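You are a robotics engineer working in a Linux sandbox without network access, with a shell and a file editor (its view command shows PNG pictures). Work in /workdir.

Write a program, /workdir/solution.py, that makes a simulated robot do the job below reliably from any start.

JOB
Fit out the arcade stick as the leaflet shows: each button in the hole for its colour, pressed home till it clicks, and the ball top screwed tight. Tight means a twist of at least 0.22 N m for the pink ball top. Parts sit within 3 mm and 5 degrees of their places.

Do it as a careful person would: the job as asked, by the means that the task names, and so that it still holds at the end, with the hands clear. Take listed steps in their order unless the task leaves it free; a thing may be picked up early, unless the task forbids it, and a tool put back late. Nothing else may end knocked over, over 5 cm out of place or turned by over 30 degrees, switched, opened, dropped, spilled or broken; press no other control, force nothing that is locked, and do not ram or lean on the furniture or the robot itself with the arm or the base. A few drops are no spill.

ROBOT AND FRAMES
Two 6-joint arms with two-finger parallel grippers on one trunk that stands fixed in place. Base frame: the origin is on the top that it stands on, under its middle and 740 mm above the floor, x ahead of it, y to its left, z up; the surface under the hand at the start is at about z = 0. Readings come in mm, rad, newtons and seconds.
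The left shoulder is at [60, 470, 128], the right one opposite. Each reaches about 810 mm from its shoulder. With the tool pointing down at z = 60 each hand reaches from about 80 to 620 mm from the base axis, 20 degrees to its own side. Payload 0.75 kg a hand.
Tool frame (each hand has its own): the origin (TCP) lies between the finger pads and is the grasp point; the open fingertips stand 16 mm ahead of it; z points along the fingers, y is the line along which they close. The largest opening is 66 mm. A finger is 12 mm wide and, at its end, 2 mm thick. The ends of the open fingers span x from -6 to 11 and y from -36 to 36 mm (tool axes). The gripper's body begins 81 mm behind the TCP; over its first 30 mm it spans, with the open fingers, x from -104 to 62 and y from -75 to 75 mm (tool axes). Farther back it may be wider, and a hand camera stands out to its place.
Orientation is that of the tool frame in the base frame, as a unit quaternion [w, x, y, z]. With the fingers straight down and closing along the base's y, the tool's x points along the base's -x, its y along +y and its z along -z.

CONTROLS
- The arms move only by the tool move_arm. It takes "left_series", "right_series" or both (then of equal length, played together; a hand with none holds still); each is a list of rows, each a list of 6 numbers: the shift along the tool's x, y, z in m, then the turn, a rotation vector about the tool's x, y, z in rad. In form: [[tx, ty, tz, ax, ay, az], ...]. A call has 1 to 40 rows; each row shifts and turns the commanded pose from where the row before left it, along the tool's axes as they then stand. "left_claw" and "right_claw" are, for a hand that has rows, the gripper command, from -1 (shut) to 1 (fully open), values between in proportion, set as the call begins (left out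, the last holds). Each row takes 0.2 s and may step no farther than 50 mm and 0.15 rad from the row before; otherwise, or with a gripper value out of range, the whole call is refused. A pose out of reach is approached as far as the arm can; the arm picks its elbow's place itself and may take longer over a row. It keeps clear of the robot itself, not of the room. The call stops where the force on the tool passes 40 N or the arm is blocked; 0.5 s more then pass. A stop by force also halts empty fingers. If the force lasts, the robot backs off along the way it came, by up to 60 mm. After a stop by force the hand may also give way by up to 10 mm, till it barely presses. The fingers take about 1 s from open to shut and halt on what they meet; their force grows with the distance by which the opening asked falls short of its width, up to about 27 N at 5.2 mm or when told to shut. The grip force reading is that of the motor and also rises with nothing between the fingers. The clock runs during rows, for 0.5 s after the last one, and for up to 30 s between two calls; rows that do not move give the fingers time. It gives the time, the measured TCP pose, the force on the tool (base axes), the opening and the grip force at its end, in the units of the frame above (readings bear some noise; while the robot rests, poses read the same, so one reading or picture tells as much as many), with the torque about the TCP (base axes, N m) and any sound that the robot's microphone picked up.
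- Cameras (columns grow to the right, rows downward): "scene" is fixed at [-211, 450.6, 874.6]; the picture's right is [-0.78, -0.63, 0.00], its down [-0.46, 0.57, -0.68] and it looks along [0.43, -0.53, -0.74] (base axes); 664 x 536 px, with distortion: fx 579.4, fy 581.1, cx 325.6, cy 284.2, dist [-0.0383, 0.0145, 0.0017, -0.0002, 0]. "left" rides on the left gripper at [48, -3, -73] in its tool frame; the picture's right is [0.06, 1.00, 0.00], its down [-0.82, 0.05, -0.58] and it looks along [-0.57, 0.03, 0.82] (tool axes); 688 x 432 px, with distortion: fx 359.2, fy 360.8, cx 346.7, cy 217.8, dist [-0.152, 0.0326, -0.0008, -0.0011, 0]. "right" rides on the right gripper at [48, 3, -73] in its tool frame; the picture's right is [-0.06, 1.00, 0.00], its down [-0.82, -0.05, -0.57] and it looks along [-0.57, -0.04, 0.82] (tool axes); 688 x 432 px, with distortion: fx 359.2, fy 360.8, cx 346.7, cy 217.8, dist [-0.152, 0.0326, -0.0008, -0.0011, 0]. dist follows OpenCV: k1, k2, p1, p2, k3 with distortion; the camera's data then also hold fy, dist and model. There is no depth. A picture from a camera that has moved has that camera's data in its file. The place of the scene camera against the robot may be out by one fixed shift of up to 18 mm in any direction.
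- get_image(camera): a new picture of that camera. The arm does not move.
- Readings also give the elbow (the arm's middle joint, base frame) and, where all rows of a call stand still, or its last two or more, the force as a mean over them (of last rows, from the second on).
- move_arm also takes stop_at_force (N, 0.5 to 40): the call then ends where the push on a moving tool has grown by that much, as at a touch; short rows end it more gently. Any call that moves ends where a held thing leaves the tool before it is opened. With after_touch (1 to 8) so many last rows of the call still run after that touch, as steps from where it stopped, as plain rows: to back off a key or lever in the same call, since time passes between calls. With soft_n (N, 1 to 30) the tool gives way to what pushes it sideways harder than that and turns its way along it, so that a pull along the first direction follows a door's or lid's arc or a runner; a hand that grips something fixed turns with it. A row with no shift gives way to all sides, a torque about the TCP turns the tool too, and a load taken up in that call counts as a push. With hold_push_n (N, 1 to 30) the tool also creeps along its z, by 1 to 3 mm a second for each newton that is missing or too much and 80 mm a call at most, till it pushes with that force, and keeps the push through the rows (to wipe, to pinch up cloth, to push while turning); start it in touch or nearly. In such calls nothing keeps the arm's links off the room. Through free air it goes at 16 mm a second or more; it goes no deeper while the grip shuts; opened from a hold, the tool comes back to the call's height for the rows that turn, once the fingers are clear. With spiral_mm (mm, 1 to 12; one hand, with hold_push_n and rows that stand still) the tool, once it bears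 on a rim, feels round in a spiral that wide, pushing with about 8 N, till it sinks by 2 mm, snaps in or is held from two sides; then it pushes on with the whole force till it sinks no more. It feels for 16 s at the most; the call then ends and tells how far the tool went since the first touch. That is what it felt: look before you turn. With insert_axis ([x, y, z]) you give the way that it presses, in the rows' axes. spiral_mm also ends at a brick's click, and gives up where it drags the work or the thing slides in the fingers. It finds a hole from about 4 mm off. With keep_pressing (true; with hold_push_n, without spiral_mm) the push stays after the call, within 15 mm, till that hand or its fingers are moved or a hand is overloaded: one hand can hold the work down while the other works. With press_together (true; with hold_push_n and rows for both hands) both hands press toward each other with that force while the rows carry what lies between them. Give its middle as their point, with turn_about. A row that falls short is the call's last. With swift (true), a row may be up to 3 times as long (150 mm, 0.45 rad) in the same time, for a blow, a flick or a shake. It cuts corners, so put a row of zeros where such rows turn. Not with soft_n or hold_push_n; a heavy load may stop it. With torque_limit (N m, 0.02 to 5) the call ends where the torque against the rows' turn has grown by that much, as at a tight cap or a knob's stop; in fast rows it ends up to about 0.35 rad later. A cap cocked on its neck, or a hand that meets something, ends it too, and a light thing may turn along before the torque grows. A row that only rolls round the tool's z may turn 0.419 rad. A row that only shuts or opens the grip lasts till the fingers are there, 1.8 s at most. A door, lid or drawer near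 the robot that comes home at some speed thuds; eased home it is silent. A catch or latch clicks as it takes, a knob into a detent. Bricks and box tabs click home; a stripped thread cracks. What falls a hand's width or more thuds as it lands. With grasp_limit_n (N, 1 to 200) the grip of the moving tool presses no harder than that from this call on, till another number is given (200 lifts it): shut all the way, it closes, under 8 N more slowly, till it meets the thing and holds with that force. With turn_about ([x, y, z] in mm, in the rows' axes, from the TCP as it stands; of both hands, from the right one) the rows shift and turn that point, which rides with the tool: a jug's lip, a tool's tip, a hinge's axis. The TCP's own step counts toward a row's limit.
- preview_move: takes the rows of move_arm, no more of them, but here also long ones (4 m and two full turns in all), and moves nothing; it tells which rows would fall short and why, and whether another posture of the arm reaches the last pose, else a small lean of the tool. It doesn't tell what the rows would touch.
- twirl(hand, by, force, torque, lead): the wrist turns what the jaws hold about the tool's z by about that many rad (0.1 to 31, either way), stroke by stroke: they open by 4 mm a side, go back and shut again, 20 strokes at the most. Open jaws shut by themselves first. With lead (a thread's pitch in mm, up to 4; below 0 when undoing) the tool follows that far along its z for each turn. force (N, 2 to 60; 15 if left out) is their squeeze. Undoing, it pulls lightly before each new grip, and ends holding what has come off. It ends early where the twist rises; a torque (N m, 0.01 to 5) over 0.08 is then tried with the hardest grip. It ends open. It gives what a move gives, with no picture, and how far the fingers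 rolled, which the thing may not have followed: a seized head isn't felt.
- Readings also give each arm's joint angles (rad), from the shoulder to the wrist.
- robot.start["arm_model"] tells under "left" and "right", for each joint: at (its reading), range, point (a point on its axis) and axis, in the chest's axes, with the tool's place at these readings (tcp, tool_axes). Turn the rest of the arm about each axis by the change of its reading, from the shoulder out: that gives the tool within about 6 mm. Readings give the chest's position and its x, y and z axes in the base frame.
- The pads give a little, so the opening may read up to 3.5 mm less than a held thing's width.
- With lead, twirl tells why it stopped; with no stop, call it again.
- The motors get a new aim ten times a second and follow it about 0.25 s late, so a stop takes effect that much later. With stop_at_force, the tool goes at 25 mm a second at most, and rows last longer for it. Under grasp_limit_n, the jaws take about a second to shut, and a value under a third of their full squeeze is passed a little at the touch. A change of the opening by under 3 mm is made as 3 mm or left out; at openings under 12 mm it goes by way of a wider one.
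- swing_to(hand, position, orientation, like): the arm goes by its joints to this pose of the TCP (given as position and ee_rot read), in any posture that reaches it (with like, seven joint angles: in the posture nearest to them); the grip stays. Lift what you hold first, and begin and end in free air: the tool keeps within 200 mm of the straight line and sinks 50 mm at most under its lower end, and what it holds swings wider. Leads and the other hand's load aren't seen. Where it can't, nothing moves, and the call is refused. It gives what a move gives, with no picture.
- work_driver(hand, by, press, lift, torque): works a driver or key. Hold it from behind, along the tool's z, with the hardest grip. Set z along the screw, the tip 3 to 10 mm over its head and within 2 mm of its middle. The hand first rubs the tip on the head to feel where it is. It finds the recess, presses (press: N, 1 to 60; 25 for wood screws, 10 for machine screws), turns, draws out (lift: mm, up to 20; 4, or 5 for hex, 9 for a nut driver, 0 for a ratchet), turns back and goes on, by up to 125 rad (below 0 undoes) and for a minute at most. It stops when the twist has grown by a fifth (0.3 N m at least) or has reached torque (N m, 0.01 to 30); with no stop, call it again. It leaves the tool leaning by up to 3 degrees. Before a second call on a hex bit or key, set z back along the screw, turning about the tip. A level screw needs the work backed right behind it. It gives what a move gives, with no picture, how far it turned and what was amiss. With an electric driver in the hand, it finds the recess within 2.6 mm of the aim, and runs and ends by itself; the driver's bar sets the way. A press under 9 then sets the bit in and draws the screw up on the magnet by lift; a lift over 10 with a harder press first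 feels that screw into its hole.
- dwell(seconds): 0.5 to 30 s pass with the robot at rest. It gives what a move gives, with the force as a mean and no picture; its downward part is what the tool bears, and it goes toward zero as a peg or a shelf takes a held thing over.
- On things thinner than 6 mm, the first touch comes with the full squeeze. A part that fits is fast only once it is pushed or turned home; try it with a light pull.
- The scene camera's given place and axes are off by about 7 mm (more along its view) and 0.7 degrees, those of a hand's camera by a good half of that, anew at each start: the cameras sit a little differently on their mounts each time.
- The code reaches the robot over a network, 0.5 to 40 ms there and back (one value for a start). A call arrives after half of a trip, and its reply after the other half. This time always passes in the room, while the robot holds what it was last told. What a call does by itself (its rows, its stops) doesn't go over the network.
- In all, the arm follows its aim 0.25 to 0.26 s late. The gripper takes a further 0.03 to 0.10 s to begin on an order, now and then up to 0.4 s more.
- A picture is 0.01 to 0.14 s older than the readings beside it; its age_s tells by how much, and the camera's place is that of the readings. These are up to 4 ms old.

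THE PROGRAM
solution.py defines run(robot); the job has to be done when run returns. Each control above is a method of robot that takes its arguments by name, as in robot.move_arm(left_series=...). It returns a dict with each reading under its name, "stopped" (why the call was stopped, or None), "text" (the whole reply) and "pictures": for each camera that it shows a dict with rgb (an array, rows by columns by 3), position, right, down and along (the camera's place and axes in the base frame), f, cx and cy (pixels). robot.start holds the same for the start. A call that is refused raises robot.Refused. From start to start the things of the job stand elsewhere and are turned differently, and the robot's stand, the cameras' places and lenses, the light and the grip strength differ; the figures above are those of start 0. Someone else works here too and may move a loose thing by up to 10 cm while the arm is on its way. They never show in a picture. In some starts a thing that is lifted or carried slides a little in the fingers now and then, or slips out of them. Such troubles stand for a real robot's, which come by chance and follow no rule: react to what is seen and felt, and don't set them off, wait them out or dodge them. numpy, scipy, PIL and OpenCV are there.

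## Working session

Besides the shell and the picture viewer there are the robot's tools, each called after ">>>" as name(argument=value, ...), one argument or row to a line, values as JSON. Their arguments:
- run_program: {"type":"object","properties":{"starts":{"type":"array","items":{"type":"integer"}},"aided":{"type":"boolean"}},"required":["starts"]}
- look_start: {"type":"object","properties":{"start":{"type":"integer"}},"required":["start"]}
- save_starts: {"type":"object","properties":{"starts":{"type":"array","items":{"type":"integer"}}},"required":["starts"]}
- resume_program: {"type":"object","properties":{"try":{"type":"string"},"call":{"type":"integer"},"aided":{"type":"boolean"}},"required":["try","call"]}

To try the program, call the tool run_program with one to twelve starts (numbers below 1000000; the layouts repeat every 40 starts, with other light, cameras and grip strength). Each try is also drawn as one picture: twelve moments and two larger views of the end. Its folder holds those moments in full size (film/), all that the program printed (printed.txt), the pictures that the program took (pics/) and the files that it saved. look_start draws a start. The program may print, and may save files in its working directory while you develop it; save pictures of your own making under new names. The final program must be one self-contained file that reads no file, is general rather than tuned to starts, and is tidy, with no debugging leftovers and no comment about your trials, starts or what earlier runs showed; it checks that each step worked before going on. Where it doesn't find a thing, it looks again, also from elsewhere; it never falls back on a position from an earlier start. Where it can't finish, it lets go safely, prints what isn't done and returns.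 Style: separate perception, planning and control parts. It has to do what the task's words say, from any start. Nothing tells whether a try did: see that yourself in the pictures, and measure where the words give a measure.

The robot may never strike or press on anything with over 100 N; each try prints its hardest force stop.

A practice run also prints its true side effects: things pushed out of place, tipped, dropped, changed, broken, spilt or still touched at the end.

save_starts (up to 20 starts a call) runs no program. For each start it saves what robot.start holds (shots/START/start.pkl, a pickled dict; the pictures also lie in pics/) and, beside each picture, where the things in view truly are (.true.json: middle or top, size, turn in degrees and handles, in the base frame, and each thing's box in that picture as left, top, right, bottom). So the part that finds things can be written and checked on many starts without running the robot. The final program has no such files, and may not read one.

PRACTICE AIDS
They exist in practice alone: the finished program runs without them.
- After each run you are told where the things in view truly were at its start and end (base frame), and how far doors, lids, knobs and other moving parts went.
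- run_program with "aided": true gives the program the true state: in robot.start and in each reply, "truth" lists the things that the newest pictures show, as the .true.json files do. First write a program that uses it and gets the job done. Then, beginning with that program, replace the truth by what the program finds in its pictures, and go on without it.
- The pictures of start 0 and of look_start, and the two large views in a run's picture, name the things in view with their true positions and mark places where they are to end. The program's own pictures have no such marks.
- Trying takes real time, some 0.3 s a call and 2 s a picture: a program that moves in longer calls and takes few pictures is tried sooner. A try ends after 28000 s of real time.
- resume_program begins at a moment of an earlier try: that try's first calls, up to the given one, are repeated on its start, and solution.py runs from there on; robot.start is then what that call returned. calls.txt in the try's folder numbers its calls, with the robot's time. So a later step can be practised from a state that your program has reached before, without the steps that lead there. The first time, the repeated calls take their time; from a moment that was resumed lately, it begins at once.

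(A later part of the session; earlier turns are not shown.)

```bash
cd /workdir && cat dev/src/g_plan.py dev/src/h_arm.py
```

```text
# =====================================================================================
# Planning
# =====================================================================================

LEANS = np.radians([0, 10, 20, 30])
FINGERTIP = np.array([3.3, 0.0, 16.0])  # the middle of the shut fingers' end, in the tool frame
MAST = (0.0, 0.0, 45.0, 900.0)  # the robot's own: x, y, radius and height


def opening_for(shape):
    return 2 * shape.radius + 16


def grasp_pose(shape, foot, axes):
    """The tool pose with these axes that grips a standing part."""
    height, x, z = shape.grip
    return pose(axes, foot + height * UP - axes @ [x, 0, z])


def placing_pose(held, foot, axes):
    """The tool pose, with about these axes, that holds a part upright with its foot at a point."""
    axes = turn_onto(axes @ held.pose[:3, 2], UP) @ axes
    return pose(axes, foot - axes @ held.foot)


def sinking(kind, above, depth):
    """The steps down, twists and radii of search that work a part from above its seat to a depth in it."""
    quick, slow = int(above / 2) + 1, 18 if kind is DUST_WASHER else 11
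    steps = np.arange(quick + slow + 2)
    if kind is BALL_TOP:
        twists = -0.08 * steps
    else:
        twists = 0.12 * np.resize([0, 1, 2, 2, 1, 0, -1, -2, -2, -1], len(steps)) * np.minimum(1, steps[::-1] / 2)
    search = 1.5 * np.clip((steps[:-2] - quick) / 8, 0, 1) * (kind is DUST_WASHER)
    return [above / quick] * quick + [depth / slow] * slow, twists, search


def overview(place):
    """The tool pose for looking over the table about a place."""
    return pose(pointing_down(0, -0.15), [place[0], place[1], 210])


def hand_points(opening):
    """Points on the outside of the fingers, the gripper's body and the camera, in the tool frame."""
    points = []
    for share in np.linspace(0, 1, 8):
        z, thickness = 16 - 60 * share, 2.5 + 25 * share
        for x in np.linspace(-1.5 - 22 * share, 8.1 + 12 * share, 3):
            points += [(x, side * (opening / 2 + y), z) for side in (1, -1) for y in (0, thickness)]
    points += [(x, y, -81) for x in np.linspace(-104, 62, 7) for y in np.linspace(-75, 75, 7)]
    points += [(x, y, z) for x, z in ((35, -78), (70, -58)) for y in (-22, 0, 22)]
    return np.array(points)


@dataclass
class Route:
    """A hand takes a part to its place, or else to a spot on the panel from which the other hand can."""
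    part: Part
    hand: str
    lean: float
    spot: np.ndarray
    effort: float


class Planner:
    """Chooses hands, tool poses and paths from what is known about the bench."""

    def __init__(self, bench):
        self.bench, self.chains = bench, bench.calibration.chains

    # ---- room

    def _posts(self, spared):
        """The things in the way as upright cylinders: x, y, radius and top."""
        things = self.bench.fixtures() + self.bench.buttons()
        things += [(part.kind.shape, part.pose) for part in self.bench.loose if part is not spared]
        return np.array([(*T[:2, 3], shape.radius, T[2, 3] + shape.height) for shape, T in things] + [MAST])

    def _room(self, points, spared=None, support=False):
        """How far the nearest of these points stays from the things; with support, the panel does not count."""
        posts = self._posts(spared)
        beside = np.linalg.norm(points[:, None, :2] - posts[:, :2], axis=2) - posts[:, 2]
        room = np.maximum(beside, points[:, None, 2] - posts[:, 3]).min()
        room = min(room, (WORK_AREA[1] + 0.6 * points[:, 2] - points[:, 0]).min())
        if support:
            return room
        local = carry(inverse(self.bench.case), points)
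        return min(room, np.maximum((np.abs(local[:, :2]) - CASE_HALF).max(axis=1), local[:, 2]).min())

    def cruising_height(self):
        """A height that clears everything on the table, wherever it may have been moved."""
        return self._posts(None)[:-1, 3].max() + 12

    def roll_range(self, tool, roll):
        """How far the wrist, now at roll, can turn either way with room for the hand."""
        points, ends = hand_points(opening_for(BALL)), []
        points = points[points[:, 2] < -30]
        for step in (-0.1, 0.1):
            end = roll
            while end * step < 0.25 and self._room(carry(tool @ pose(rot((end + step - roll) * UP)), points)) > 8:
                end += step
            ends.append(end)
        return ends

    # ---- reach

    def reaches(self, hand, T):
        chain = self.chains[hand]
        if chain.stretch(T) > 0.97:
            return False
        q = self.bench.calibration.motors_for(hand, T, chain.posture(T))
        return (norm(self.bench.calibration.tool(hand, q)[:3, 3] - T[:3, 3]) < 1
                and (q > chain.limits[:, 0] + 0.1).all() and (q < chain.limits[:, 1] - 0.1).all())

    def within_reach(self, hand, T, stretch=0.975):
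        """The pose, drawn towards the shoulder as far as need be."""
        chain = self.chains[hand]
        while chain.stretch(T) > stretch:
            T = shifted(T, -3 * bearing(chain.outward(T[:3, 3])))
        return T

    def lean_needed(self, hand, shape, foot):
        """The least lean of the tool at which a hand can work at a place, or inf."""
        chain = self.chains[hand]
        for lean in LEANS:
            if chain.stretch(grasp_pose(shape, foot + 25 * UP, pointing_down(chain.outward(foot), lean))) < 0.965:
                return lean
        return np.inf

    def tool_axes(self, hand, shape, foot, lean, opening, spared=None, shunned=()):
        """The tool's axes for gripping or placing a part, with room for the hand and few turns of the wrist."""
        outward, points = self.chains[hand].outward(foot), hand_points(opening)
        choices = []
        for turn in np.radians(np.arange(-165, 166, 15)):
            T = grasp_pose(shape, foot, pointing_down(outward + turn, lean))
            room = self._room(carry(T, points), spared, foot[2] > PANEL_HEIGHT - 25)
            repeats = sum(abs(T[:3, 1] @ axes[:3, 1]) > 0.75 for axes in shunned)
            choices.append((abs(turn) + max(0.0, 10 - room) ** 2 / 25 + 4 * repeats, T))
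        for _, T in sorted(choices, key=lambda choice: choice[0]):
            if self.reaches(hand, shifted(T, 15 * UP)):
                return T[:3, :3]
        return None

    # ---- routes

    def resting_spots(self, part):
        """The free places on the panel where a part can be set down, each with its room."""
        shape, spots = part.kind.shape, []
        posts = self._posts(part)
        for x in np.arange(-110.0, 111, 10):
            for y in np.arange(-75.0, 76, 10):
                foot = carry(self.bench.case, [x, y, 0])
                room = min((np.hypot(x - HOLES[:, 0], y - HOLES[:, 1]) - HOLES[:, 2]).min() - 2,
                           (PANEL_HALF - np.abs([x, y])).min() + 6,
                           (np.linalg.norm(posts[:, :2] - foot[:2], axis=1) - posts[:, 2]).min() - 12) - shape.radius
                if room > 5:
                    spots.append((foot, room))
        return spots

    def nearest_spot(self, hand, part):
        """The resting spot that a hand reaches best, and the lean that it needs there."""
        spots = [(spot, min(self.lean_needed(hand, part.kind.shape, spot), LEANS[-1]), room)
                 for spot, room in self.resting_spots(part)]
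        return min(spots, key=lambda choice: self._effort(hand, choice[1], choice[0]) + 5 / choice[2])[:2]

    def route(self, parts, hole):
        """The best way to bring one of these parts nearer to its place, or None."""
        return min((route for part in parts for route in self._routes(part, hole)),
                   key=lambda route: route.effort, default=None)

    def _routes(self, part, hole):
        shape, goal = part.kind.shape, carry(self.bench.case, entry_of(hole))
        doubt = 10 * max(0.0, 0.85 - part.quality)
        for taker, giver in (HANDS, HANDS[::-1]):
            at_goal = self.lean_needed(taker, shape, goal)
            most = 0.0 if shape is BALL else LEANS[-1]
            lean = max(at_goal, self.lean_needed(taker, shape, part.foot))
            if lean <= most:
                yield Route(part, taker, lean, None, self._effort(taker, lean, part.foot, goal) + doubt)
            at_part = self.lean_needed(giver, shape, part.foot)
            for spot, room in self.resting_spots(part) if max(at_goal, at_part) < np.inf else ():
                giving = max(at_part, self.lean_needed(giver, shape, spot))
                taking = max(at_goal, self.lean_needed(taker, shape, spot))
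                if giving < np.inf and taking <= most:
                    effort = self._effort(giver, giving, part.foot, spot) + self._effort(taker, taking, spot, goal)
                    yield Route(part, giver, giving, spot, effort + 5 / room + doubt)

    def _effort(self, hand, lean, *places):
        farthest = max(norm((place - self.chains[hand].shoulder)[:2]) for place in places)
        return 1 + (lean / 0.36) ** 2 + farthest / 2000

    def viewpoints(self, near):
        """Hands and tool poses from which to search the table, those that show a point first."""
        views = [(hand, overview([x, side * y])) for hand, side in zip(HANDS, (1, -1))
                 for x in (170, 300, 400) for y in (70, 260, 400, 530)]
        return sorted((view for view in views if self.reaches(*view)),
                      key=lambda view: norm((view[1][:3, 3] - near)[:2]))


# =====================================================================================
# Control
# =====================================================================================

COMPLIANCE = np.array([1.0, 1.0, 1.0, 4.0, 4.0, 4.0])  # of the joints, against one another


class Trouble(Exception):
    """A step did not work as planned."""


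class CaseMoved(Trouble):
    """The case was found somewhere else."""


class Missing(Trouble):
    """A part is nowhere to be found."""


class Friction:
    """A Kalman filter for the lead that each joint's command needs: a bias, plus or minus a dead band.

    The robot does not tell its commanded pose, so the error in the tally that is kept of it is learned too.
    """

    TALLY, BIAS, SAG, BAND = slice(0, 6), slice(6, 12), slice(12, 14), slice(14, 20)
    SPREAD = np.r_[np.zeros(6), 0.002, 0.006, 0.005, 0.002, 0.004, 0.002, 0.004, 0.004, [0.3] * 6]

    def __init__(self, chain):
        self.chain = chain
        self.x = np.r_[np.zeros(14), 0.8, 0.95, 0.9, 0.6, 0.6, 0.7]
        self.covariance = np.diag(self.SPREAD ** 2)

    def _model(self, q, direction):
        """The usual bias of each joint, and how the lead follows from x."""
        reach = norm((self.chain.wrist(self.chain.forward(q)) - self.chain.shoulder)[:2])
        H = np.zeros((6, len(self.x)))
        H[:, self.BIAS] = np.eye(6)
        H[1:3, self.SAG] = np.eye(2) * (reach - 450) / 200
        H[:, self.BAND] = np.diag(direction * np.array([3.5, 0.046 * reach, 7.2, 3.0, 6.0, 4.5]) / 1000)
        return np.array([0, -0.026 * reach - 2, -2.7, 0, 0, 0]) / 1000, H

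    @staticmethod
    def _at(place):
        """Takes a shift and a turn about the base's origin to a shift and a turn about a place."""
        return np.block([[np.eye(3), np.cross(np.eye(3), place).T], [np.zeros((3, 3)), np.eye(3)]])

    def lead(self, q, direction):
        usual, H = self._model(q, direction)
        return usual + H @ self.x

    def doubt_tally(self, place, shift, turn):
        back = np.linalg.inv(self._at(place))
        self.covariance[self.TALLY, :] = self.covariance[:, self.TALLY] = 0
        self.covariance[self.TALLY, self.TALLY] = back @ np.diag([shift] * 3 + [turn] * 3) ** 2 @ back.T

    def learn(self, q, direction, lead, travel):
        """Take in the lead with which the joints that have a direction came to rest in free air.

        Returns the correction to the commanded pose, as a pose in the base frame.
        """
        self.covariance[self.BIAS, self.BIAS] += np.eye(6) * (0.0004 + 0.0015 * min(travel, 1.0)) ** 2
        surprise, H, used = lead - self.lead(q, direction), self._model(q, direction)[1], direction != 0
        H[:, self.TALLY] = -np.linalg.solve(self.chain.jacobian(q), self._at(self.chain.forward(q)[:3, 3]))
        H = H[used]
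        gain = self.covariance @ H.T @ np.linalg.inv(H @ self.covariance @ H.T + 0.0028 ** 2 * np.eye(len(H)))
        self.x += gain @ surprise[used]
        self.covariance -= gain @ H @ self.covariance
        self.x[self.BAND] = np.clip(self.x[self.BAND], 0.2, 2.0)
        correction, self.x[self.TALLY] = small_pose(self.x[self.TALLY]), 0
        return correction


class Arm:
    """Moves one arm to true poses, making up for the dead band that friction gives each joint."""

    def __init__(self, robot, hand, calibration):
        self.robot, self.hand, self.calibration = robot, hand, calibration
        self.chain = calibration.chains[hand]
        self.friction = Friction(self.chain)
        self.reply, self.clicks = robot.start, 0
        self.q = self._joints(robot.start)
        self.lose_track()

    # ---- readings

    def _joints(self, reply):
        w, x, y, z = reply[self.hand + "_ee_rot"]
        read = pose(Rotation.from_quat([x, y, z, w]).as_matrix(), reply[self.hand + "_position"])
        return self.chain.solve(read, np.array(reply[self.hand + "_joint angles"])[self.chain.used])

    def _arrive(self, q):
        self.calibration.moved(self.hand, 250 * norm(q - self.q))
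        self.q = q

    def take(self, reply):
        self.reply = reply
        self.clicks += len(re.findall(r"snap|click", " ".join(re.findall(r"heard:.*", reply["text"]))))
        self._arrive(self._joints(reply))
        return reply

    def lose_track(self):
        """After a call in which the robot moved the command by itself."""
        self.command = self.chain.forward(self.q)
        self.friction.doubt_tally(self.command[:3, 3], 6.0, 0.015)

    @property
    def tool(self):
        return self.calibration.tool(self.hand, self.q)

    @property
    def camera(self):
        return self.calibration.camera(self.hand, self.q)

    @property
    def gap(self):
        return self.reply[self.hand + "_finger_gap"]

    @property
    def force(self):
        return np.array(self.reply[self.hand + "_contact_force"])

    @property
    def twist(self):
        """The torque with which the hand turns something clockwise from above."""
        return self.reply[self.hand + "_ft_torque"][2]

    def view(self):
        picture = Picture(self.robot.get_image(camera=self.hand)["pictures"][self.hand])
        self._arrive(self.chain.solve(picture.read_pose @ inverse(MOUNT[self.hand]), self.q))
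        return View(self.hand, self.q, self.gap, picture)

    # ---- motion

    def _path(self, start, target, step):
        """Motor angles along a straight line to the target pose, easing off towards its end."""
        here = self.calibration.tool(self.hand, start)
        end = self.calibration.motors_for(self.hand, target, self.chain.posture(target))
        turn = max(norm(rotvec(here[:3, :3].T @ target[:3, :3])), np.abs(end - start).max() / 1.5)
        length = max(norm(target[:3, 3] - here[:3, 3]), turn * 320, 0.1)
        left = [0.0]
        while left[-1] < length:
            left.append(left[-1] + min(step, 1.5 + 0.8 * left[-1]))
        path = []
        for share in 1 - np.array(left[-2::-1]) / left[-1]:
            q = start + share * (end - start)
            place = here[:3, 3] + share * (target[:3, 3] - here[:3, 3])
            axes = self.calibration.tool(self.hand, q)[:3, :3]
            path.append(self.calibration.motors_for(self.hand, pose(axes, place), q))
        return path

    def _commands(self, path):
        """Joint commands that drag the joints along the path, the way each joint goes last, and from where."""
        commands, direction, last, turned_at = [], np.zeros(6), self.q.copy(), self.q.copy()
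        resting = self.chain.solve(self.command, self.q) - self.q
        resting = np.clip(resting, self.friction.lead(self.q, -0.7), self.friction.lead(self.q, 0.7))
        for q in path:
            moving = (np.abs(q - last) > 0.0015) | ((q - last) * direction > 0)
            turned_at = np.where(moving & (np.sign(q - last) != direction), last, turned_at)
            direction = np.where(moving, np.sign(q - last), direction)
            last = np.where(moving, q, last)
            commands.append(last + np.where(direction == 0, resting, self.friction.lead(q, direction)))
        return commands, direction, turned_at

    def _rows(self, goal):
        """Rows that take the command to a goal. They are rounded as the robot rounds them."""
        rows = []
        while True:
            step = six(inverse(self.command) @ goal)
            parts = max(1, np.ceil(norm(step[:3]) / 48), np.ceil(norm(step[3:]) / 0.145))
            row = np.round(step / parts / [1000, 1000, 1000, 1, 1, 1], 4)
            self.command = self.command @ small_pose(row * [1000, 1000, 1000, 1, 1, 1])
            rows.append(row.tolist())
            if parts == 1:
                return rows

    def _send(self, rows, opening=None, squeeze=200):
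        claw = {}
        if opening is not None:
            claw = {self.hand + "_claw": float(np.clip(2 * opening / FULL_OPENING - 1, -1, 1)), "grasp_limit_n": squeeze}
        for first in range(0, len(rows), 40):
            reply = self.take(self.robot.move_arm(**{self.hand + "_series": rows[first:first + 40]}, **claw))
            if reply["stopped"]:
                self.lose_track()
                raise Trouble("the %s arm was stopped: %s" % (self.hand, reply["stopped"]))

    def _play(self, commands, opening=None):
        allowed = np.clip(commands, *(self.chain.limits + [0.1, -0.1]).T)
        self._send([row for q in allowed for row in self._rows(self.chain.forward(q))], opening)

    def move(self, *targets, step=35.0, opening=None, free=True):
        """Straight moves from pose to pose, through free air or else into a touch."""
        path = [self.q]
        for target in targets:
            path += self._path(path[-1], target, step)
        commands, direction, turned_at = self._commands(path[1:])
        self._play(commands, opening)
        if norm(self.tool[:3, 3] - targets[-1][:3, 3]) > 30:
            self.lose_track()
            raise Trouble("the %s arm did not arrive" % self.hand)
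        if free:
            self._learn(direction * ((self.q - turned_at) * direction > 0.002), commands[-1], norm(self.q - path[0]))

    def _learn(self, direction, command, travel):
        self.command = self.friction.learn(self.q, direction, command - self.q, travel) @ self.command

    def approach(self, target):
        """Back off and come down slowly, each joint always from the same side: so the error repeats and is learned."""
        goal = self.calibration.motors_for(self.hand, target, self.q)
        descent = goal - self.calibration.motors_for(self.hand, shifted(target, 8 * UP), goal)
        sideways = self.chain.jacobian(goal)[:3]
        usual = np.array([1, 1, 1, -np.sign(sideways[:, 0] @ sideways[:, 3]), 1, 1])
        way = np.where(np.abs(descent) > 0.002, np.sign(descent), usual)
        run_up, lead = way * np.maximum(np.abs(descent), 0.012), self.friction.lead(goal, way)
        self._play([goal - run_up + self.friction.lead(goal, -way)] * 2
                   + list(np.linspace(goal - run_up, goal, 6)[1:] + lead))
        self._learn(way, goal + lead, 0.2)

    def twist_down(self, centre, drops, twists, search):
        """Sink by these steps while twisting about an upright line, so that friction cannot jam a fit.

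        Each step comes with a radius in which the waist and the wrist feel about.
        """
        start, path = self.tool, [self.q]
        for drop, twist in zip(np.cumsum([*drops, 0, 0]), twists):
            T = pose(rot(twist * UP), centre - drop * UP) @ shifted(start, -centre)
            path.append(self.calibration.motors_for(self.hand, T, path[-1]))
        path, levers = np.array(path[1:]), np.linalg.norm(self.chain.jacobian(self.q)[:3], axis=0)
        for joint, pace in ((0, 0.9), (4, 1.25)):
            path[:-2, joint] += search * np.sin(pace * np.arange(len(drops))) / levers[joint]
        self._play(self._commands(path)[0])

    def relax(self, target):
        """Aim at a pose close by from the middle of each dead band, so that no joint creeps away from it."""
        goal = self.calibration.motors_for(self.hand, target, self.q)
        self._play([goal + self.friction.lead(goal, np.zeros(6))])

    @property
    def roll(self):
        return self.q[5] * self.chain.sense

    def roll_to(self, roll, pace=0.41, **limits):
        """Turn the wrist alone, clockwise from above as roll grows. Returns why it was stopped, or None."""
        count = int(abs(roll - self.roll) / pace) + 1
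        step = round((roll - self.roll) / count, 4)
        self.command = self.command @ pose(rot(count * step * UP))
        reply = self.take(self.robot.move_arm(**{self.hand + "_series": [[0, 0, 0, 0, 0, step]] * count}, **limits))
        if reply["stopped"]:
            self.lose_track()
        return reply["stopped"]

    def shove(self, target, beyond):
        """Aim lower than a pose at which the tool bears on something, so that it presses there."""
        goal = self.calibration.motors_for(self.hand, target, self.q)
        down = (self.calibration.motors_for(self.hand, shifted(target, -UP), goal) - goal)
        lever = -self.chain.jacobian(goal)[2]
        give = lever * COMPLIANCE / (lever ** 2 @ COMPLIANCE)
        end = goal + beyond * give + self.friction.lead(goal, np.sign(down) * (np.abs(down) > 3e-4))
        self._play(np.linspace(self.chain.solve(self.command, self.q), end, 5)[1:])

    def grip(self, opening, squeeze=200):
        self._send([[0] * 6], opening, squeeze)
```

```bash
cd /workdir && cat dev/src/a_base.py dev/src/b_kit.py dev/src/f_bench.py
```

```text
"""Fit out the arcade stick: eleven buttons, shaft sleeve, dust washer and ball top.

Lengths are in mm and angles in rad. A pose is a 4 x 4 matrix.
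The file has five parts: the kit, geometry, perception, planning and control.
"""
import re
from dataclasses import dataclass
from functools import cached_property

import cv2
import numpy as np
from scipy.ndimage import map_coordinates
from scipy.spatial.transform import Rotation

HANDS = ("left", "right")
UP = np.array([0.0, 0.0, 1.0])
FULL_OPENING = 66.0

#KIT

# =====================================================================================
# Geometry
# =====================================================================================


def rot(vector):
    return cv2.Rodrigues(np.asarray(vector, float))[0]


def rotvec(matrix):
    return Rotation.from_matrix(matrix[:3, :3]).as_rotvec()


def pose(rotation=None, place=(0, 0, 0)):
    T = np.eye(4)
    if rotation is not None:
        T[:3, :3] = rotation
    T[:3, 3] = place
    return T


def inverse(T):
    return pose(T[:3, :3].T, -T[:3, :3].T @ T[:3, 3])


def carry(T, points):
    return np.asarray(points, float) @ T[:3, :3].T + T[:3, 3]


def small_pose(x):
    """The pose for a shift x[:3] and a turn x[3:]."""
    return pose(rot(x[3:]), x[:3])


def six(T):
    """The inverse of small_pose."""
    return np.r_[T[:3, 3], rotvec(T)]


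def shifted(T, by):
    return pose(T[:3, :3], T[:3, 3] + by)


def norm(v):
    return float(np.linalg.norm(v))


def unit(v):
    v = np.asarray(v, float)
    return v / np.maximum(np.linalg.norm(v, axis=-1, keepdims=True), 1e-12)


def turn_onto(a, b):
    """The smallest rotation that takes direction a to direction b."""
    axis = np.cross(a, b)
    if norm(axis) < 1e-9:
        axis = np.cross(a, [0.6, 0.8, 0.0])
    return rot(unit(axis) * angle_between(a, b))


def angle_between(a, b):
    return float(np.arctan2(norm(np.cross(a, b)), np.dot(a, b)))


def wrap(angle):
    return (angle + np.pi) % (2 * np.pi) - np.pi


def circle(count):
    a = np.linspace(0, 2 * np.pi, count, endpoint=False)
    return np.c_[np.cos(a), np.sin(a), np.zeros(count)]


def bearing(yaw):
    return np.array([np.cos(yaw), np.sin(yaw), 0.0])


def pointing_down(yaw, lean=0.0):
    """Tool axes: fingers down, the camera facing yaw, the fingertips leaning that way."""
    return rot([0, 0, yaw]) @ rot([0, -lean, 0]) @ np.diag([-1.0, 1.0, -1.0])


class Chain:
    """Kinematics of one arm, in the six joints that move."""

    def __init__(self, model, chest):
        self.used = [j for j, axis in enumerate(model["axis"]) if any(axis)]
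        self.home = np.array(model["at"])[self.used]
        self.limits = np.array(model["range"])[self.used]
        self.axes = unit(np.array(model["axis"])[self.used])
        self.points = np.array(model["point"])[self.used] + chest
        axes = Rotation.from_matrix(np.array(model["tool_axes"]).T).as_matrix()
        self.tool = pose(axes, np.array(model["tcp"]) + chest)
        self.shoulder = self.points[1]
        self.sense = np.sign(self.axes[0, 2])  # the two arms are mirror images
        self.span = norm(self.points[2] - self.points[1]) + norm(self.points[4] - self.points[2])
        self.hand_length = norm(self.tool[:3, 3] - self.points[4])

    def frames(self, q):
        T, frames = np.eye(4), []
        for axis, point, change in zip(self.axes, self.points, q - self.home):
            R = rot(axis * change)
            T = T @ pose(R, point - R @ point)
            frames.append(T)
        return frames

    def forward(self, q):
        return self.frames(q)[-1] @ self.tool

    def jacobian(self, q):
        frames = self.frames(q)
        tcp = (frames[-1] @ self.tool)[:3, 3]
        axes = np.array([T[:3, :3] @ a for T, a in zip(frames, self.axes)])
        points = np.array([carry(T, p) for T, p in zip(frames, self.points)])
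        return np.vstack([np.cross(axes, tcp - points).T, axes.T])

    def solve(self, target, seed):
        """Joint angles near seed that give the target pose, or come nearest to it."""
        q = np.array(seed, float)
        scale = np.array([1, 1, 1, 200, 200, 200.0])
        for _ in range(60):
            T = self.forward(q)
            error = scale * np.r_[target[:3, 3] - T[:3, 3], rotvec(target[:3, :3] @ T[:3, :3].T)]
            if norm(error) < 0.003:
                break
            J = self.jacobian(q) * scale[:, None]
            step = np.linalg.solve(J.T @ J + np.eye(6) * (1 + norm(error)), J.T @ error)
            q += step * min(1.0, 0.3 / np.abs(step).max())
        return q

    def wrist(self, T):
        return T[:3, 3] - self.hand_length * T[:3, 2]

    def stretch(self, T):
        """The share of its full length that the arm needs for tool pose T."""
        return norm(self.wrist(T) - self.shoulder) / self.span

    def posture(self, T):
        """Joint angles with the elbow up that come near to a tool pose that points downward."""
        yaw = self.outward(self.wrist(T))
        roll = wrap(yaw - np.arctan2(T[1, 1], T[0, 1]) + np.pi / 2)
        return np.array([yaw * self.sense, 0.0, 1.7, 0.0, 1.45, roll * self.sense])

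    def outward(self, point):
        """The yaw from the shoulder to a point."""
        return float(np.arctan2(point[1] - self.shoulder[1], point[0] - self.shoulder[0]))


# =====================================================================================
# The kit
# =====================================================================================

# The case's frame lies in the middle of its panel: x from the lever to the buttons, y to the back.
PANEL_HEIGHT = 54.0
PANEL_HALF = np.array([129.0, 95.0])
CASE_HALF = np.array([140.0, 96.0])
HOLES = np.array([[25, 66, 11.85], [62, 66, 11.85], [99, 66, 11.85],
                  [-12, -4, 14.85], [25, 9, 14.85], [62, 9, 14.85], [99, 2, 14.85],
                  [-12, -44, 14.85], [25, -31, 14.85], [62, -31, 14.85], [99, -38, 14.85]])
HOLE_PLACES = HOLES * [1, 1, 0]
SHAFT = np.array([-85.0, -8.0, 0.0])
RING_RADIUS = 37.3
STRIPES = (-68.5, -75.4, -81.8)
TRAY_HEIGHT = 4.0
PEG_HEIGHT = 16.0  # the washer waits on a peg
BUTTON_DEPTH = 20.0  # of a seated button's foot under the panel


@dataclass(eq=False)
class Shape:
    """A turned part. Its frame lies in the middle of its foot, with z along its axis."""
    profile: np.ndarray  # radius and height, from the foot's middle round to the top's middle
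    rim: float  # the height of the widest circle that shows from above
    grip: tuple = ()  # the height at which it is gripped, and x and z of that point in the tool frame
    marks: tuple = ()  # radius and height of circles on top that are dark within
    dome: float = np.inf  # above this height its outline does not show clearly

    @property
    def radius(self):
        return self.profile[:, 0].max()

    @property
    def height(self):
        return self.profile[-1, 1]


def button_shape(body, flange, plunger):
    profile = [(0, 0), (body - 1, 0), (body, 1.8), (body, 22), (flange, 22), (flange, 22.1), (flange - 1.5, 23.5),
               (plunger, 23.5), (plunger, 25.8), (0.75 * plunger, 27.2), (0, 28)]
    return Shape(np.array(profile), 22.0, (21.5, 3.0, 10.0), ((plunger + 0.7, 23.5),), 23.7)


def ball_shape(radius, middle):
    latitude = np.linspace(-np.arcsin(middle / radius), np.pi / 2, 14)
    outline = np.c_[radius * np.cos(latitude), middle + radius * np.sin(latitude)]
    return Shape(np.vstack([(0, 0), outline]), middle, (middle, 0.0, 7.0))


LARGE_BUTTON = button_shape(14.8, 16.7, 12.35)
SMALL_BUTTON = button_shape(11.75, 13.65, 9.25)
SLEEVE = Shape(np.array([(0, 0), (6.4, 0), (6.4, 25), (0, 25)]), 25.0, (18.0, 3.0, 9.0), ((4.6, 25.0),))
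WASHER = Shape(np.array([(0, 0), (17, 0), (19, 2), (0, 2.0)]), 2.0, (1.0, 3.3, 13.0), ((7.0, 2.0),))
BALL = ball_shape(17.55, 15.5)
BARE_SHAFT = Shape(np.array([(0, 0), (4.5, 0), (4.5, 24), (3, 25), (3, 35), (0, 35.0)]), 24.0)


@dataclass(eq=False)
class Kind:
    name: str
    shape: Shape
    hue: tuple  # the ranges of its colour: hue in degrees, saturation and brightness from 0 to 1
    saturation: tuple = (0.2, 1.0)
    brightness: tuple = (0.15, 1.0)
    glares: bool = False  # it has a flat top that a lamp can turn white


RED = Kind("red button", LARGE_BUTTON, (-14, 16))
YELLOW = Kind("yellow button", LARGE_BUTTON, (36, 75), (0.15, 1.0))
GREEN = Kind("green button", LARGE_BUTTON, (105, 160), (0.25, 1.0))
BLUE = Kind("blue button", LARGE_BUTTON, (205, 235), (0.3, 1.0))
WHITE = Kind("small white button", SMALL_BUTTON, (0, 360), (0.0, 0.22), (0.4, 1.0))
ORANGE = Kind("small orange button", SMALL_BUTTON, (12, 50), (0.25, 1.0))
SHAFT_SLEEVE = Kind("shaft sleeve", SLEEVE, (0, 360), (0.0, 1.0), (0.0, 0.22))
DUST_WASHER = Kind("dust washer", WASHER, (-70, -10), (0.05, 1.0), glares=True)
BALL_TOP = Kind("ball top", BALL, (-60, -12), (0.15, 1.0))
KINDS = (RED, YELLOW, GREEN, BLUE, WHITE, ORANGE, SHAFT_SLEEVE, DUST_WASHER, BALL_TOP)

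# The leaflet's steps in their order: each part with its hole, or None for the shaft.
LEAFLET = ((WHITE, 0), (ORANGE, 1), (WHITE, 2), (RED, 3), (YELLOW, 4), (GREEN, 5), (BLUE, 6), (YELLOW, 7), (BLUE, 8),
           (RED, 9), (GREEN, 10), (SHAFT_SLEEVE, None), (DUST_WASHER, None), (BALL_TOP, None))


def entry_of(hole):
    """Where a part's foot enters its hole or goes onto the shaft, in the case's frame."""
    return SHAFT + BARE_SHAFT.height * UP if hole is None else HOLE_PLACES[hole]


def seat_of(kind, hole):
    """Where a part's foot ends, in the case's frame."""
    if hole is None:
        return SHAFT + SLEEVE.height * (kind is BALL_TOP) * UP
    return HOLE_PLACES[hole] - BUTTON_DEPTH * UP
# ---- the bench ----------------------------------------------------------------------

# Parts are looked for in this part of the table: x from, x to, y to either side. The leaflet stands behind it.
WORK_AREA = (60.0, 465.0, 640.0)


@dataclass
class View:
    """A picture from a hand's camera, with that arm's motor angles and opening."""
    hand: str
    q: np.ndarray
    gap: float
    picture: Picture


class Bench:
    """What is known about the case and the parts."""

    def __init__(self, chains):
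        self.calibration = Calibration(chains)
        self.seated = {}  # the kind of button in each filled hole
        self.stack = []  # the kinds on the shaft
        self.loose = []
        self.held = dict.fromkeys(HANDS)  # a part with its pose in the tool frame

    @property
    def case(self):
        return self.calibration.case()

    def on_panel(self, points, margin=0.0):
        return (np.abs(carry(inverse(self.case), points)[..., :2]) < PANEL_HALF + margin).all(axis=-1)

    def fixtures(self):
        """The shapes and poses of the shaft and of what is on it."""
        seats = [(BARE_SHAFT, SHAFT)] + [(kind.shape, seat_of(kind, None)) for kind in self.stack]
        return [(shape, self.case @ pose(None, seat)) for shape, seat in seats]

    def buttons(self):
        """The shapes and poses of the seated buttons."""
        return [(kind.shape, self.case @ pose(None, seat_of(kind, hole))) for hole, kind in self.seated.items()]

    def holds(self, kind, hole):
        """Whether a part has been put into this hole, or onto the shaft."""
        return kind in self.stack if hole is None else hole in self.seated

    def put(self, kind, hole):
        if hole is None:
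            self.stack.append(kind)
        else:
            self.seated[hole] = kind

    def take_back(self, kind, hole):
        if hole is None:
            self.stack.remove(kind)
        else:
            del self.seated[hole]

    def _to_camera(self, view):
        return inverse(self.calibration.camera(view.hand, view.q))

    def _finger_mask(self, view):
        return finger_mask(view.picture, view.gap, inverse(self.calibration.mount(view.hand)), 4)

    def _mask(self, view, things):
        """The pixels that the fingers, what they hold and these shapes and poses may cover."""
        mask, to_camera, held = self._finger_mask(view), self._to_camera(view), self.held[view.hand]
        if held:
            mask |= silhouette(view.picture, held.kind.shape, inverse(self.calibration.mount(view.hand)) @ held.pose)
        for shape, T in things:
            mask |= silhouette(view.picture, shape, to_camera @ T, max(0.0, PANEL_HEIGHT - T[2, 3]))
        return mask

    def _panel_cover(self, view):
        riding = [(part.kind.shape, part.pose) for part in self.loose if part.middle[2] > PANEL_HEIGHT - 5]
        return self._mask(view, self.fixtures() + riding)

    def see_case(self, view):
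        """Refine the case's place. False if it is not about where it was."""
        hidden = self._panel_cover(view)
        for slide, reaches in ((0.2, (7, 4, 2, 2)), (3.0, (16, 11, 7, 4, 2, 2))):
            self.calibration.loosen_case(slide)
            if self.calibration.see_case(view.hand, view.q, view.picture, self.seated, hidden, reaches):
                return True
        return False

    def find_case(self, view):
        """Search a picture from high up for the case. What lies on the case has moved with it."""
        before, riding = self.case, [part for part in self.loose if part.middle[2] > PANEL_HEIGHT - 5]
        if not self.calibration.find_case(view.hand, view.q, view.picture, self.seated, self._mask(view, [])):
            return False
        for part in riding:
            part.pose = self.case @ inverse(before) @ part.pose
        return True

    def see_held(self, view, slide=2.0):
        """Measure how the part sits in the fingers, by what is above the panel. False if it does not show there."""
        held, mount = self.held[view.hand], self.calibration.mount(view.hand)
        shape, hidden, best = held.kind.shape, self._finger_mask(view), (None, 0.0)
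        above = PANEL_HEIGHT + 1 - carry(self.calibration.tool(view.hand, view.q), held.foot)[2]
        guesses = [(slide, (0, 0, 0))] + [(2.0, (x, 0, z)) for x in (0, -5, 5) for z in (0, 5, -5)]
        for spread, shift in guesses:
            spreads = (spread,) * 3 + (0.08 if shape is not BALL else 0.001,) * 2
            guess = inverse(mount) @ shifted(held.pose, shift)
            fit = fit_part(view.picture, shape, hidden, guess, spreads, (9, 6, 4, 3, 2, 2), above)
            if fit[1] > best[1] + 0.05:
                best = fit
            if best[1] > 0.78:
                break
        held.quality = best[1]
        if held.quality > 0.5:
            held.pose = mount @ best[0]
        return held.quality > 0.5

    def see_fitted(self, view, kind, seat):
        """The pose, in the case's frame, of a part that is on its way into its seat. None if it is not there."""
        shape, to_camera = kind.shape, self._to_camera(view) @ self.case
        hidden, fits = self._finger_mask(view), []
        for height in (0.5, 4, 8, 13, 18):
            guess = to_camera @ pose(None, seat + height * UP)
            tilt = 0.001 if shape is BALL else 0.005 * height
            fits.append(fit_part(view.picture, shape, hidden, guess, (0.5, 0.5, 2, tilt, tilt), (7, 4, 3, 2, 2),
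                                 -seat[2] - height))
            if fits[-1][1] > 0.8:
                break
        fitted, quality = max(fits, key=lambda fit: fit[1])
        colour = 1.0 if shape is SLEEVE else colour_shares(view.picture, kind, fitted, shape.rim * UP[None])[0]
        self.last = "q %.2f colour %.2f" % (quality, colour) #DEV
        return inverse(to_camera) @ fitted if quality > 0.6 and colour > 0.3 else None

    def see_parts(self, view, kinds=KINDS, radius=260.0):
        """Find the parts that stand within a radius of the tool, and keep them in mind."""
        camera, picture = inverse(self._to_camera(view)), view.picture
        cell = max(1.2, camera[2, 3] / 130)
        steps = np.arange(-radius, radius, cell)
        feet = np.stack(np.meshgrid(steps, steps, [0.0]), axis=-1).reshape(-1, 3)
        feet[:, :2] += self.calibration.tool(view.hand, view.q)[:2, 3]
        feet = feet[(feet[:, 0] > WORK_AREA[0]) & (feet[:, 0] < WORK_AREA[1]) & (np.abs(feet[:, 1]) < WORK_AREA[2])]
        on_panel = self.on_panel(feet)
        hidden = self._mask(view, self.fixtures() + self.buttons())
        found = []
        for kind in kinds:
            low = feet[~on_panel] + (PEG_HEIGHT if kind is DUST_WASHER else TRAY_HEIGHT) * UP
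            rim = low + kind.shape.rim * UP
            entry = rim + (camera[:3, 3] - rim) * ((PANEL_HEIGHT - rim[:, 2:]) / (camera[2, 3] - rim[:, 2:]))
            places = np.vstack([low[~self.on_panel(entry)], feet[on_panel] + PANEL_HEIGHT * UP])
            found += find_standing(picture, camera, hidden, kind, places)
        kept = []
        for part in sorted(found, key=lambda part: -part.quality):
            if not any(part.overlaps(other) for other in kept):
                kept.append(part)
        self.loose = [part for part in self.loose if not any(part.overlaps(other) for other in kept)] + kept
        return kept
```

```bash
cd /workdir && cat dev/src/c_vision.py dev/src/d_parts.py
```

```text
# =====================================================================================
# Perception
# =====================================================================================

# Where each hand's camera is meant to sit on its tool.
MOUNT = {"left": pose(rot(np.radians([-28.05, -26.42, 83.62])), [47.62, -2.88, -72.27]),
         "right": pose(rot(np.radians([-26.88, -28.51, 90.21])), [47.73, 2.89, -72.64])}

# Corners of a finger's outline in the tool frame, y from its inner face.
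FINGER_FAR_ROOT = np.array([-27.36, 7.11, -54.5])
FINGER_FAR_TIP = np.array([-1.55, -0.10, 16.15])
FINGER_NEAR_TIP = np.array([8.10, -0.07, 16.05])
FINGER_OUTER_TIP = np.array([8.06, 2.50, 16.05])
FINGER_OUTER_ROOT = np.array([19.67, 26.05, -40.2])


class Picture:
    """One camera picture with its lens model."""

    def __init__(self, data):
        self.rgb = np.asarray(data["rgb"])
        self.height, self.width = self.rgb.shape[:2]
        self.focal = np.array([data["f"], data.get("fy", data["f"])], float)
        self.centre = np.array([data["cx"], data["cy"]], float)
        self.dist = np.array(data.get("dist", np.zeros(5)), float)
        axes = np.array([data["right"], data["down"], data["along"]]).T
        self.read_pose = pose(Rotation.from_matrix(axes).as_matrix(), data["position"])
        self.smooth = cv2.GaussianBlur(self.rgb.astype(np.float32), (0, 0), 0.7)
        self.grey = self.smooth.mean(axis=2)
        self.blueness = self.smooth[..., 2] - self.smooth[..., :2].mean(axis=2)

    @cached_property
    def edge_field(self):
        """Per pixel a complex number: its angle is twice that of the edge's normal, its size at most 1."""
        tone = cv2.GaussianBlur(np.sqrt(self.smooth + 4), (0, 0), 0.9)
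        slope = cv2.Sobel(tone, -1, 1, 0, scale=1 / 8) + 1j * cv2.Sobel(tone, -1, 0, 1, scale=1 / 8)
        field = (slope ** 2).mean(axis=2)
        return field / (np.abs(field) + 0.12 ** 2)

    def project(self, points):
        """Pixels of points that are given in the camera's frame."""
        depth = np.maximum(points[..., 2], 1.0)
        x, y = points[..., 0] / depth, points[..., 1] / depth
        r = np.minimum(x * x + y * y, 2.5)
        k1, k2, p1, p2 = self.dist[:4]
        k = 1 + k1 * r + k2 * r * r
        u = x * k + 2 * p1 * x * y + p2 * (r + 2 * x * x)
        v = y * k + p1 * (r + 2 * y * y) + 2 * p2 * x * y
        return np.stack([u, v], axis=-1) * self.focal + self.centre

    def rays(self, pixels):
        """Unit directions, in the camera's frame, through pixels."""
        flat = (np.asarray(pixels, float).reshape(-1, 1, 2) - self.centre) / self.focal
        flat = cv2.undistortPointsIter(flat, np.eye(3), self.dist, None, None, (3, 40, 1e-8))
        return unit(np.c_[flat[:, 0], np.ones(len(flat))])

    def shows(self, pixels, margin=2.0):
        return ((pixels[..., 0] > margin) & (pixels[..., 0] < self.width - 1 - margin)
                & (pixels[..., 1] > margin) & (pixels[..., 1] < self.height - 1 - margin))

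    def lookup(self, plane, pixels):
        """The plane's values at the nearest pixels."""
        i = np.clip(np.round(pixels), 0, [self.width - 1, self.height - 1]).astype(int)
        return plane[i[..., 1], i[..., 0]]

    def blank(self):
        return np.zeros((self.height, self.width), np.uint8)


def sample(plane, pixels):
    return map_coordinates(plane, [pixels[..., 1], pixels[..., 0]], order=1, mode="nearest")


def grown(mask, by):
    return cv2.dilate(mask.astype(np.uint8), np.ones((2 * by + 1, 2 * by + 1), np.uint8)) > 0


def scan_lines(pixels, normals, reach):
    """Offsets, a quarter pixel apart, and the pixels at them across an outline."""
    offsets = np.arange(-reach - 2, reach + 2.01, 0.25)
    return offsets[8:-8], pixels[:, None] + normals[:, None] * offsets[None, :, None]


def step_of(values):
    return values[:, 12:-4] - values[:, 4:-12]


def ridge_of(values):
    return values[:, 8:-8] - 0.5 * (values[:, 16:] + values[:, :-16])


def peak_of(response, offsets):
    """Offset and height of each row's peak; the height is 0 where it lies at the row's end."""
    best, height = response.argmax(axis=1), response.max(axis=1)
    near = np.abs(np.arange(len(offsets))[None] - best[:, None]) <= 6
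    weight = np.clip(response - 0.6 * height[:, None], 0, None) * near
    inner = (best > 0) & (best < len(offsets) - 1)
    return weight @ offsets / np.maximum(weight.sum(axis=1), 1e-9), height * inner


@dataclass
class Edges:
    """Points of a model's outline with the pixels where the picture shows them."""
    points: np.ndarray
    pixels: np.ndarray
    normals: np.ndarray
    sought: int

    @staticmethod
    def joined(some):
        return Edges(*(np.vstack([getattr(e, name) for e in some]) for name in ("points", "pixels", "normals")),
                     sum(e.sought for e in some))

    def misfit(self, picture, to_camera):
        return ((picture.project(carry(to_camera, self.points)) - self.pixels) * self.normals).sum(axis=1)


def outline_in(picture, to_camera, points, tangents):
    """Pixels and picture normals of model points, and which of them lie in the picture."""
    seen = carry(to_camera, points)
    pixels = picture.project(seen)
    along = unit(picture.project(carry(to_camera, points + 0.01 * tangents)) - pixels)
    inside = picture.shows(pixels, 4) & (unit(seen)[:, 2] > 0.55)
    return pixels, np.c_[along[:, 1], -along[:, 0]], inside


def fit_to_edges(picture, place, find_edges, start, covariance, reaches, guess=None, noise=0.5):
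    """Fit the numbers x, known as start +- covariance, so that the model at place(x) lies on its edges.

    Returns x, its covariance, the number of edge points that agree and the number looked for.
    """
    x, prior = np.array(start if guess is None else guess, float), np.linalg.inv(covariance)
    information, agreeing, sought = prior, 0, 0
    nudges = 1e-5 * np.eye(6)
    for reach in reaches:
        edges = find_edges(place(x), reach)
        if len(edges.points) < 6:
            return np.array(start, float), covariance, 0, edges.sought
        back = inverse(place(x))
        H = np.array([six(back @ place(x + d)) for d in 1e-5 * np.eye(len(x))]).T / 1e-5
        for _ in range(4):
            T = place(x)
            misfit = edges.misfit(picture, T)
            J = np.array([edges.misfit(picture, T @ small_pose(d)) - misfit for d in nudges]).T / 1e-5 @ H
            weight = 1 / (1 + (misfit / max(0.5, reach / 4)) ** 2) / max(noise, reach / 4) ** 2
            information = prior + J.T @ (J * weight[:, None])
            x = x - np.linalg.solve(information, J.T @ (weight * misfit) + prior @ (x - start))
        agreeing, sought = int((np.abs(edges.misfit(picture, place(x))) < 1.0).sum()), edges.sought
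    return x, np.linalg.inv(information), agreeing, sought


# ---- the robot's own fingers --------------------------------------------------------


def finger_outline(gap):
    """Points and tangents of the straight edges of both fingers, in the tool frame."""
    lines = ((FINGER_OUTER_TIP, FINGER_OUTER_ROOT, 18), (FINGER_FAR_TIP, FINGER_NEAR_TIP, 8),
             (FINGER_FAR_ROOT, FINGER_FAR_TIP, 18))
    points, tangents = [], []
    for side in (1, -1):
        for a, b, count in lines:
            share = np.linspace(0.12, 0.88, count)[:, None]
            points.append((a + share * (b - a) + [0, gap / 2, 0]) * [1, side, 1])
            tangents.append(np.tile(unit(b - a) * [side, 1, side], (count, 1)))
    return np.vstack(points), np.vstack(tangents)


def finger_edges(picture, gap, to_camera, reach):
    points, tangents = finger_outline(gap)
    pixels, normals, inside = outline_in(picture, to_camera, points, tangents)
    offsets, lines = scan_lines(pixels, normals, reach)
    offset, height = peak_of(step_of(sample(picture.grey, lines)), offsets)
    ok = inside & (height > 12)
    return Edges(points[ok], (pixels + offset[:, None] * normals)[ok], normals[ok], int(inside.sum()))


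def rough_mount_shift(picture, hand, gap):
    """Search widely for the shift of the camera on its mount that puts the fingers where they show."""
    points, tangents = finger_outline(gap)
    to_camera = inverse(MOUNT[hand])
    normals = outline_in(picture, to_camera, points, tangents)[1]
    across = np.arange(-10, 10.1, 0.8)
    grid = np.stack(np.meshgrid(across, across, np.arange(-10, 10.1, 2.0)), axis=-1).reshape(-1, 3)
    pixels = picture.project(carry(to_camera, points)[None] - grid[:, None])
    shade = np.log(picture.grey + 10)
    contrast = sample(shade, pixels + 3 * normals) - sample(shade, pixels - 3 * normals)
    return MOUNT[hand][:3, :3] @ grid[np.clip(contrast, -0.6, 0.6).sum(axis=1).argmax()]


def finger_mask(picture, gap, to_camera, margin=5):
    """The pixels that the fingers and their carriages may cover."""
    mask = picture.blank()
    corners = np.array([FINGER_FAR_ROOT, FINGER_FAR_TIP, FINGER_NEAR_TIP, FINGER_OUTER_TIP, FINGER_OUTER_ROOT])
    for side in (1, -1):
        c = (corners + [0, gap / 2, 0]) * [1, side, 1]
        line = picture.project(carry(to_camera, np.vstack([np.linspace(a, b, 10) for a, b in zip(c, c[1:])])))
        edge, below = picture.width / 2 + side * picture.width, 2 * picture.height
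        knuckle = line[-1, 1] - (0 if gap > 50 else 35)
        rest = [[line[-1, 0], knuckle], [edge, knuckle], [edge, below], [line[0, 0], below]]
        cv2.fillPoly(mask, [np.vstack([line, rest]).round().astype(np.int32)], 1)
    return grown(mask, margin)


# ---- the parts ----------------------------------------------------------------------


def contour(shape, eye, count=56):
    """The outline and marks of a shape as seen from eye, in the shape's frame.

    Returns points, their tangents, and which of them lie on marks.
    """
    profile, ring = shape.profile, circle(count)
    face = unit(np.diff(profile, axis=0) @ [[0, -1], [1, 0]])
    lift = face[:, 1] * (eye[2] - profile[:-1, 1]) - face[:, 0] * profile[:-1, 0]
    facing = np.outer(face[:, 0], ring @ eye) + lift[:, None] > 0
    rows = []
    for k in range(1, len(profile) - 1):
        if face[k - 1, 0] * face[k, 1] > face[k - 1, 1] * face[k, 0]:
            rows += [(profile[k, 0] * a + profile[k, 1] * UP, [a[1], -a[0], 0], False)
                     for a in ring[facing[k - 1] != facing[k]]]
    for k in np.flatnonzero(np.abs(lift) < face[:, 0] * norm(eye[:2])):
        spread, side = np.arccos(-lift[k] / (face[k, 0] * norm(eye[:2]))), profile[k + 1] - profile[k]
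        stations = int(norm(side) / 2.5)
        for a in (bearing(np.arctan2(eye[1], eye[0]) + way * spread) for way in (-1, 1)):
            for radius, height in profile[k] + (np.arange(stations)[:, None] + 0.5) / max(stations, 1) * side:
                rows.append((radius * a + height * UP, unit(side[0] * a + side[1] * UP), False))
    for radius, height in shape.marks:
        rows += [(radius * a + height * UP, [a[1], -a[0], 0], True) for a in ring[::2]]
    points, tangents, marked = (np.array(column) for column in zip(*rows))
    reach = np.arange(1.0, 45.0)
    ray = points[:, None] + unit(eye - points)[:, None] * reach[:, None]
    width = np.interp(ray[..., 2], profile[:, 1] + 1e-6 * np.arange(len(profile)), profile[:, 0], 0, 0)
    clear = (np.hypot(ray[..., 0], ray[..., 1]) > width - 0.25).all(axis=1) & (points[:, 2] < shape.dome)
    return points[clear], tangents[clear], marked[clear]


def part_edges(picture, shape, hidden, to_camera, reach, above=-1.0, count=56):
    """The shape's edges in the picture, of its points that lie higher than above."""
    points, tangents, marked = contour(shape, inverse(to_camera)[:3, 3], count)
    pixels, normals, inside = outline_in(picture, to_camera, points, tangents)
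    inside &= ~picture.lookup(hidden, pixels) & (points[:, 2] > above)
    offsets, lines = scan_lines(pixels, normals, reach)
    values = np.array([sample(picture.smooth[..., k], lines) for k in range(3)])
    steps = np.array([step_of(v) for v in values]) / np.sqrt(values.mean(axis=(0, 2)) + 4)[:, None]
    shade = steps.mean(axis=0)
    change = np.sqrt(shade ** 2 + 3 * ((steps - shade) ** 2).mean(axis=0))
    response = np.where(marked[:, None], shade, change)
    offset, height = peak_of(response * (1 - 0.35 * (offsets / reach) ** 2), offsets)
    ok = inside & (height > 0.45)
    return Edges(points[ok], (pixels + offset[:, None] * normals)[ok], normals[ok], int(inside.sum()))


def silhouette(picture, shape, to_camera, above=0.0):
    """The pixels that a shape may cover, from the height above upwards."""
    rings = [circle(20) * (radius + 1.5) + max(height, above) * UP for radius, height in shape.profile]
    seen = carry(to_camera, np.vstack(rings))
    mask = picture.blank()
    if unit(seen)[:, 2].max() > 0.55:
        cv2.fillConvexPoly(mask, cv2.convexHull(picture.project(seen).round().astype(np.int32)), 1)
    return mask > 0


def fit_part(picture, shape, hidden, guess, spread, reaches, above=-1.0):
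    """Fit a part, guessed in the camera's frame, that may shift and tilt about its grip by the five spreads.

    Returns its pose and the share of its outline that agrees with the picture.
    """
    pivot = pose(None, shape.grip[0] * UP)

    def place(x):
        return guess @ pivot @ small_pose(np.r_[x, 0]) @ inverse(pivot)

    x, _, agreeing, sought = fit_to_edges(picture, place, lambda T, r: part_edges(picture, shape, hidden, T, r, above),
                                          np.zeros(5), np.diag(spread) ** 2, reaches)
    return place(x), agreeing / max(sought, 36)


def has_colour(kind, rgb):
    hue, saturation, brightness = cv2.cvtColor(np.float32(rgb).reshape(1, -1, 3) / 255, cv2.COLOR_RGB2HSV)[0].T
    glare = kind.glares & (saturation < 0.12) & (brightness > 0.88)
    return glare | (((hue - kind.hue[0]) % 360 <= kind.hue[1] - kind.hue[0])
                    & (saturation >= kind.saturation[0]) & (saturation <= kind.saturation[1])
                    & (brightness >= kind.brightness[0]) & (brightness <= kind.brightness[1]))


def colours_round(picture, to_camera, middles, radius):
    """The colours at eight points of a level circle round each of these points."""
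    return picture.lookup(picture.smooth, picture.project(carry(to_camera, middles[:, None] + radius * circle(8))))


def colour_shares(picture, kind, to_camera, middles):
    """The share of a circle round each of these points, on top of a part there, that has the kind's colour."""
    colours = colours_round(picture, to_camera, middles, 0.58 * kind.shape.radius)
    return has_colour(kind, colours).reshape(-1, 8).mean(axis=1)


def core_is_right(picture, kind, to_camera):
    """Whether the middle of the part's top differs from the rest, for a washer, or else has the part's colour."""
    core, ring = (colours_round(picture, to_camera, kind.shape.rim * UP[None], share * kind.shape.radius)[0]
                  for share in (0.18, 0.58))
    if kind.shape is WASHER:
        return np.median(np.linalg.norm(core - ring, axis=1)) > 35
    return has_colour(kind, core).mean() >= 0.5


def rim_scores(picture, shape, hidden, to_camera, middles):
    """How well a circle of the shape's size round each of these points follows the picture's edges."""
    seen, ring = carry(to_camera, middles), circle(24) * shape.radius
    if shape is BALL:
        across = unit(np.cross(seen, [0, 1, 0]))
        offsets = ring[:, :1] * across[:, None] + ring[:, 1:2] * np.cross(unit(seen), across)[:, None]
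    else:
        offsets = ring @ to_camera[:3, :3].T
    pixels = picture.project(seen[:, None] + offsets)
    tangent = unit(np.roll(pixels, 1, axis=1) - np.roll(pixels, -1, axis=1)) @ [1, 1j]
    shown = picture.shows(pixels) & ~picture.lookup(hidden, pixels)
    agreement = -(picture.lookup(picture.edge_field, pixels) * np.conj(tangent) ** 2).real
    return (agreement * shown).sum(axis=1) / np.maximum(shown.sum(axis=1), 18)


@dataclass(eq=False)
class Part:
    """A loose part, with its pose in the base frame."""
    kind: Kind
    pose: np.ndarray
    quality: float = 0.0

    @property
    def foot(self):
        return self.pose[:3, 3]

    @property
    def middle(self):
        return carry(self.pose, self.kind.shape.height / 2 * UP)

    def overlaps(self, other):
        return norm((self.middle - other.middle)[:2]) < 0.7 * (self.kind.shape.radius + other.kind.shape.radius)

    def __repr__(self): return "%s %s q%.2f" % (self.kind.name, self.foot.round(1), self.quality) #DEV


def find_standing(picture, camera, hidden, kind, feet):
    """The parts of a kind that stand upright at about one of these places."""
    shape, to_camera, found = kind.shape, inverse(camera), []
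    middles = feet + shape.rim * UP
    seen = carry(to_camera, middles)
    pixels = picture.project(seen)
    middles = middles[picture.shows(pixels) & (unit(seen)[:, 2] > 0.6) & ~picture.lookup(hidden, pixels)]
    if len(middles):
        middles = middles[colour_shares(picture, kind, to_camera, middles) > 0.5]
    scores = rim_scores(picture, shape, hidden, to_camera, middles) if len(middles) else np.zeros(0)
    for _ in range(5):
        if not (scores > 0.35).any():
            break
        middle, score = middles[scores.argmax()], scores.max()
        scores = np.where(np.linalg.norm((middles - middle)[:, :2], axis=1) < 1.5 * shape.radius, 0, scores)
        guess = to_camera @ pose(None, middle - shape.rim * UP)
        fitted, quality = fit_part(picture, shape, hidden, guess, (3, 3, 1.5, 0.01, 0.01), (4, 3, 2, 2))
        TRIED.append((kind.name, (camera @ fitted)[:3, 3], score, quality, core_is_right(picture, kind, fitted))) #DEV
        if quality > 0.72 and core_is_right(picture, kind, fitted):
            found.append(Part(kind, camera @ fitted, quality))
    return found


TRIED = [] #DEV
```

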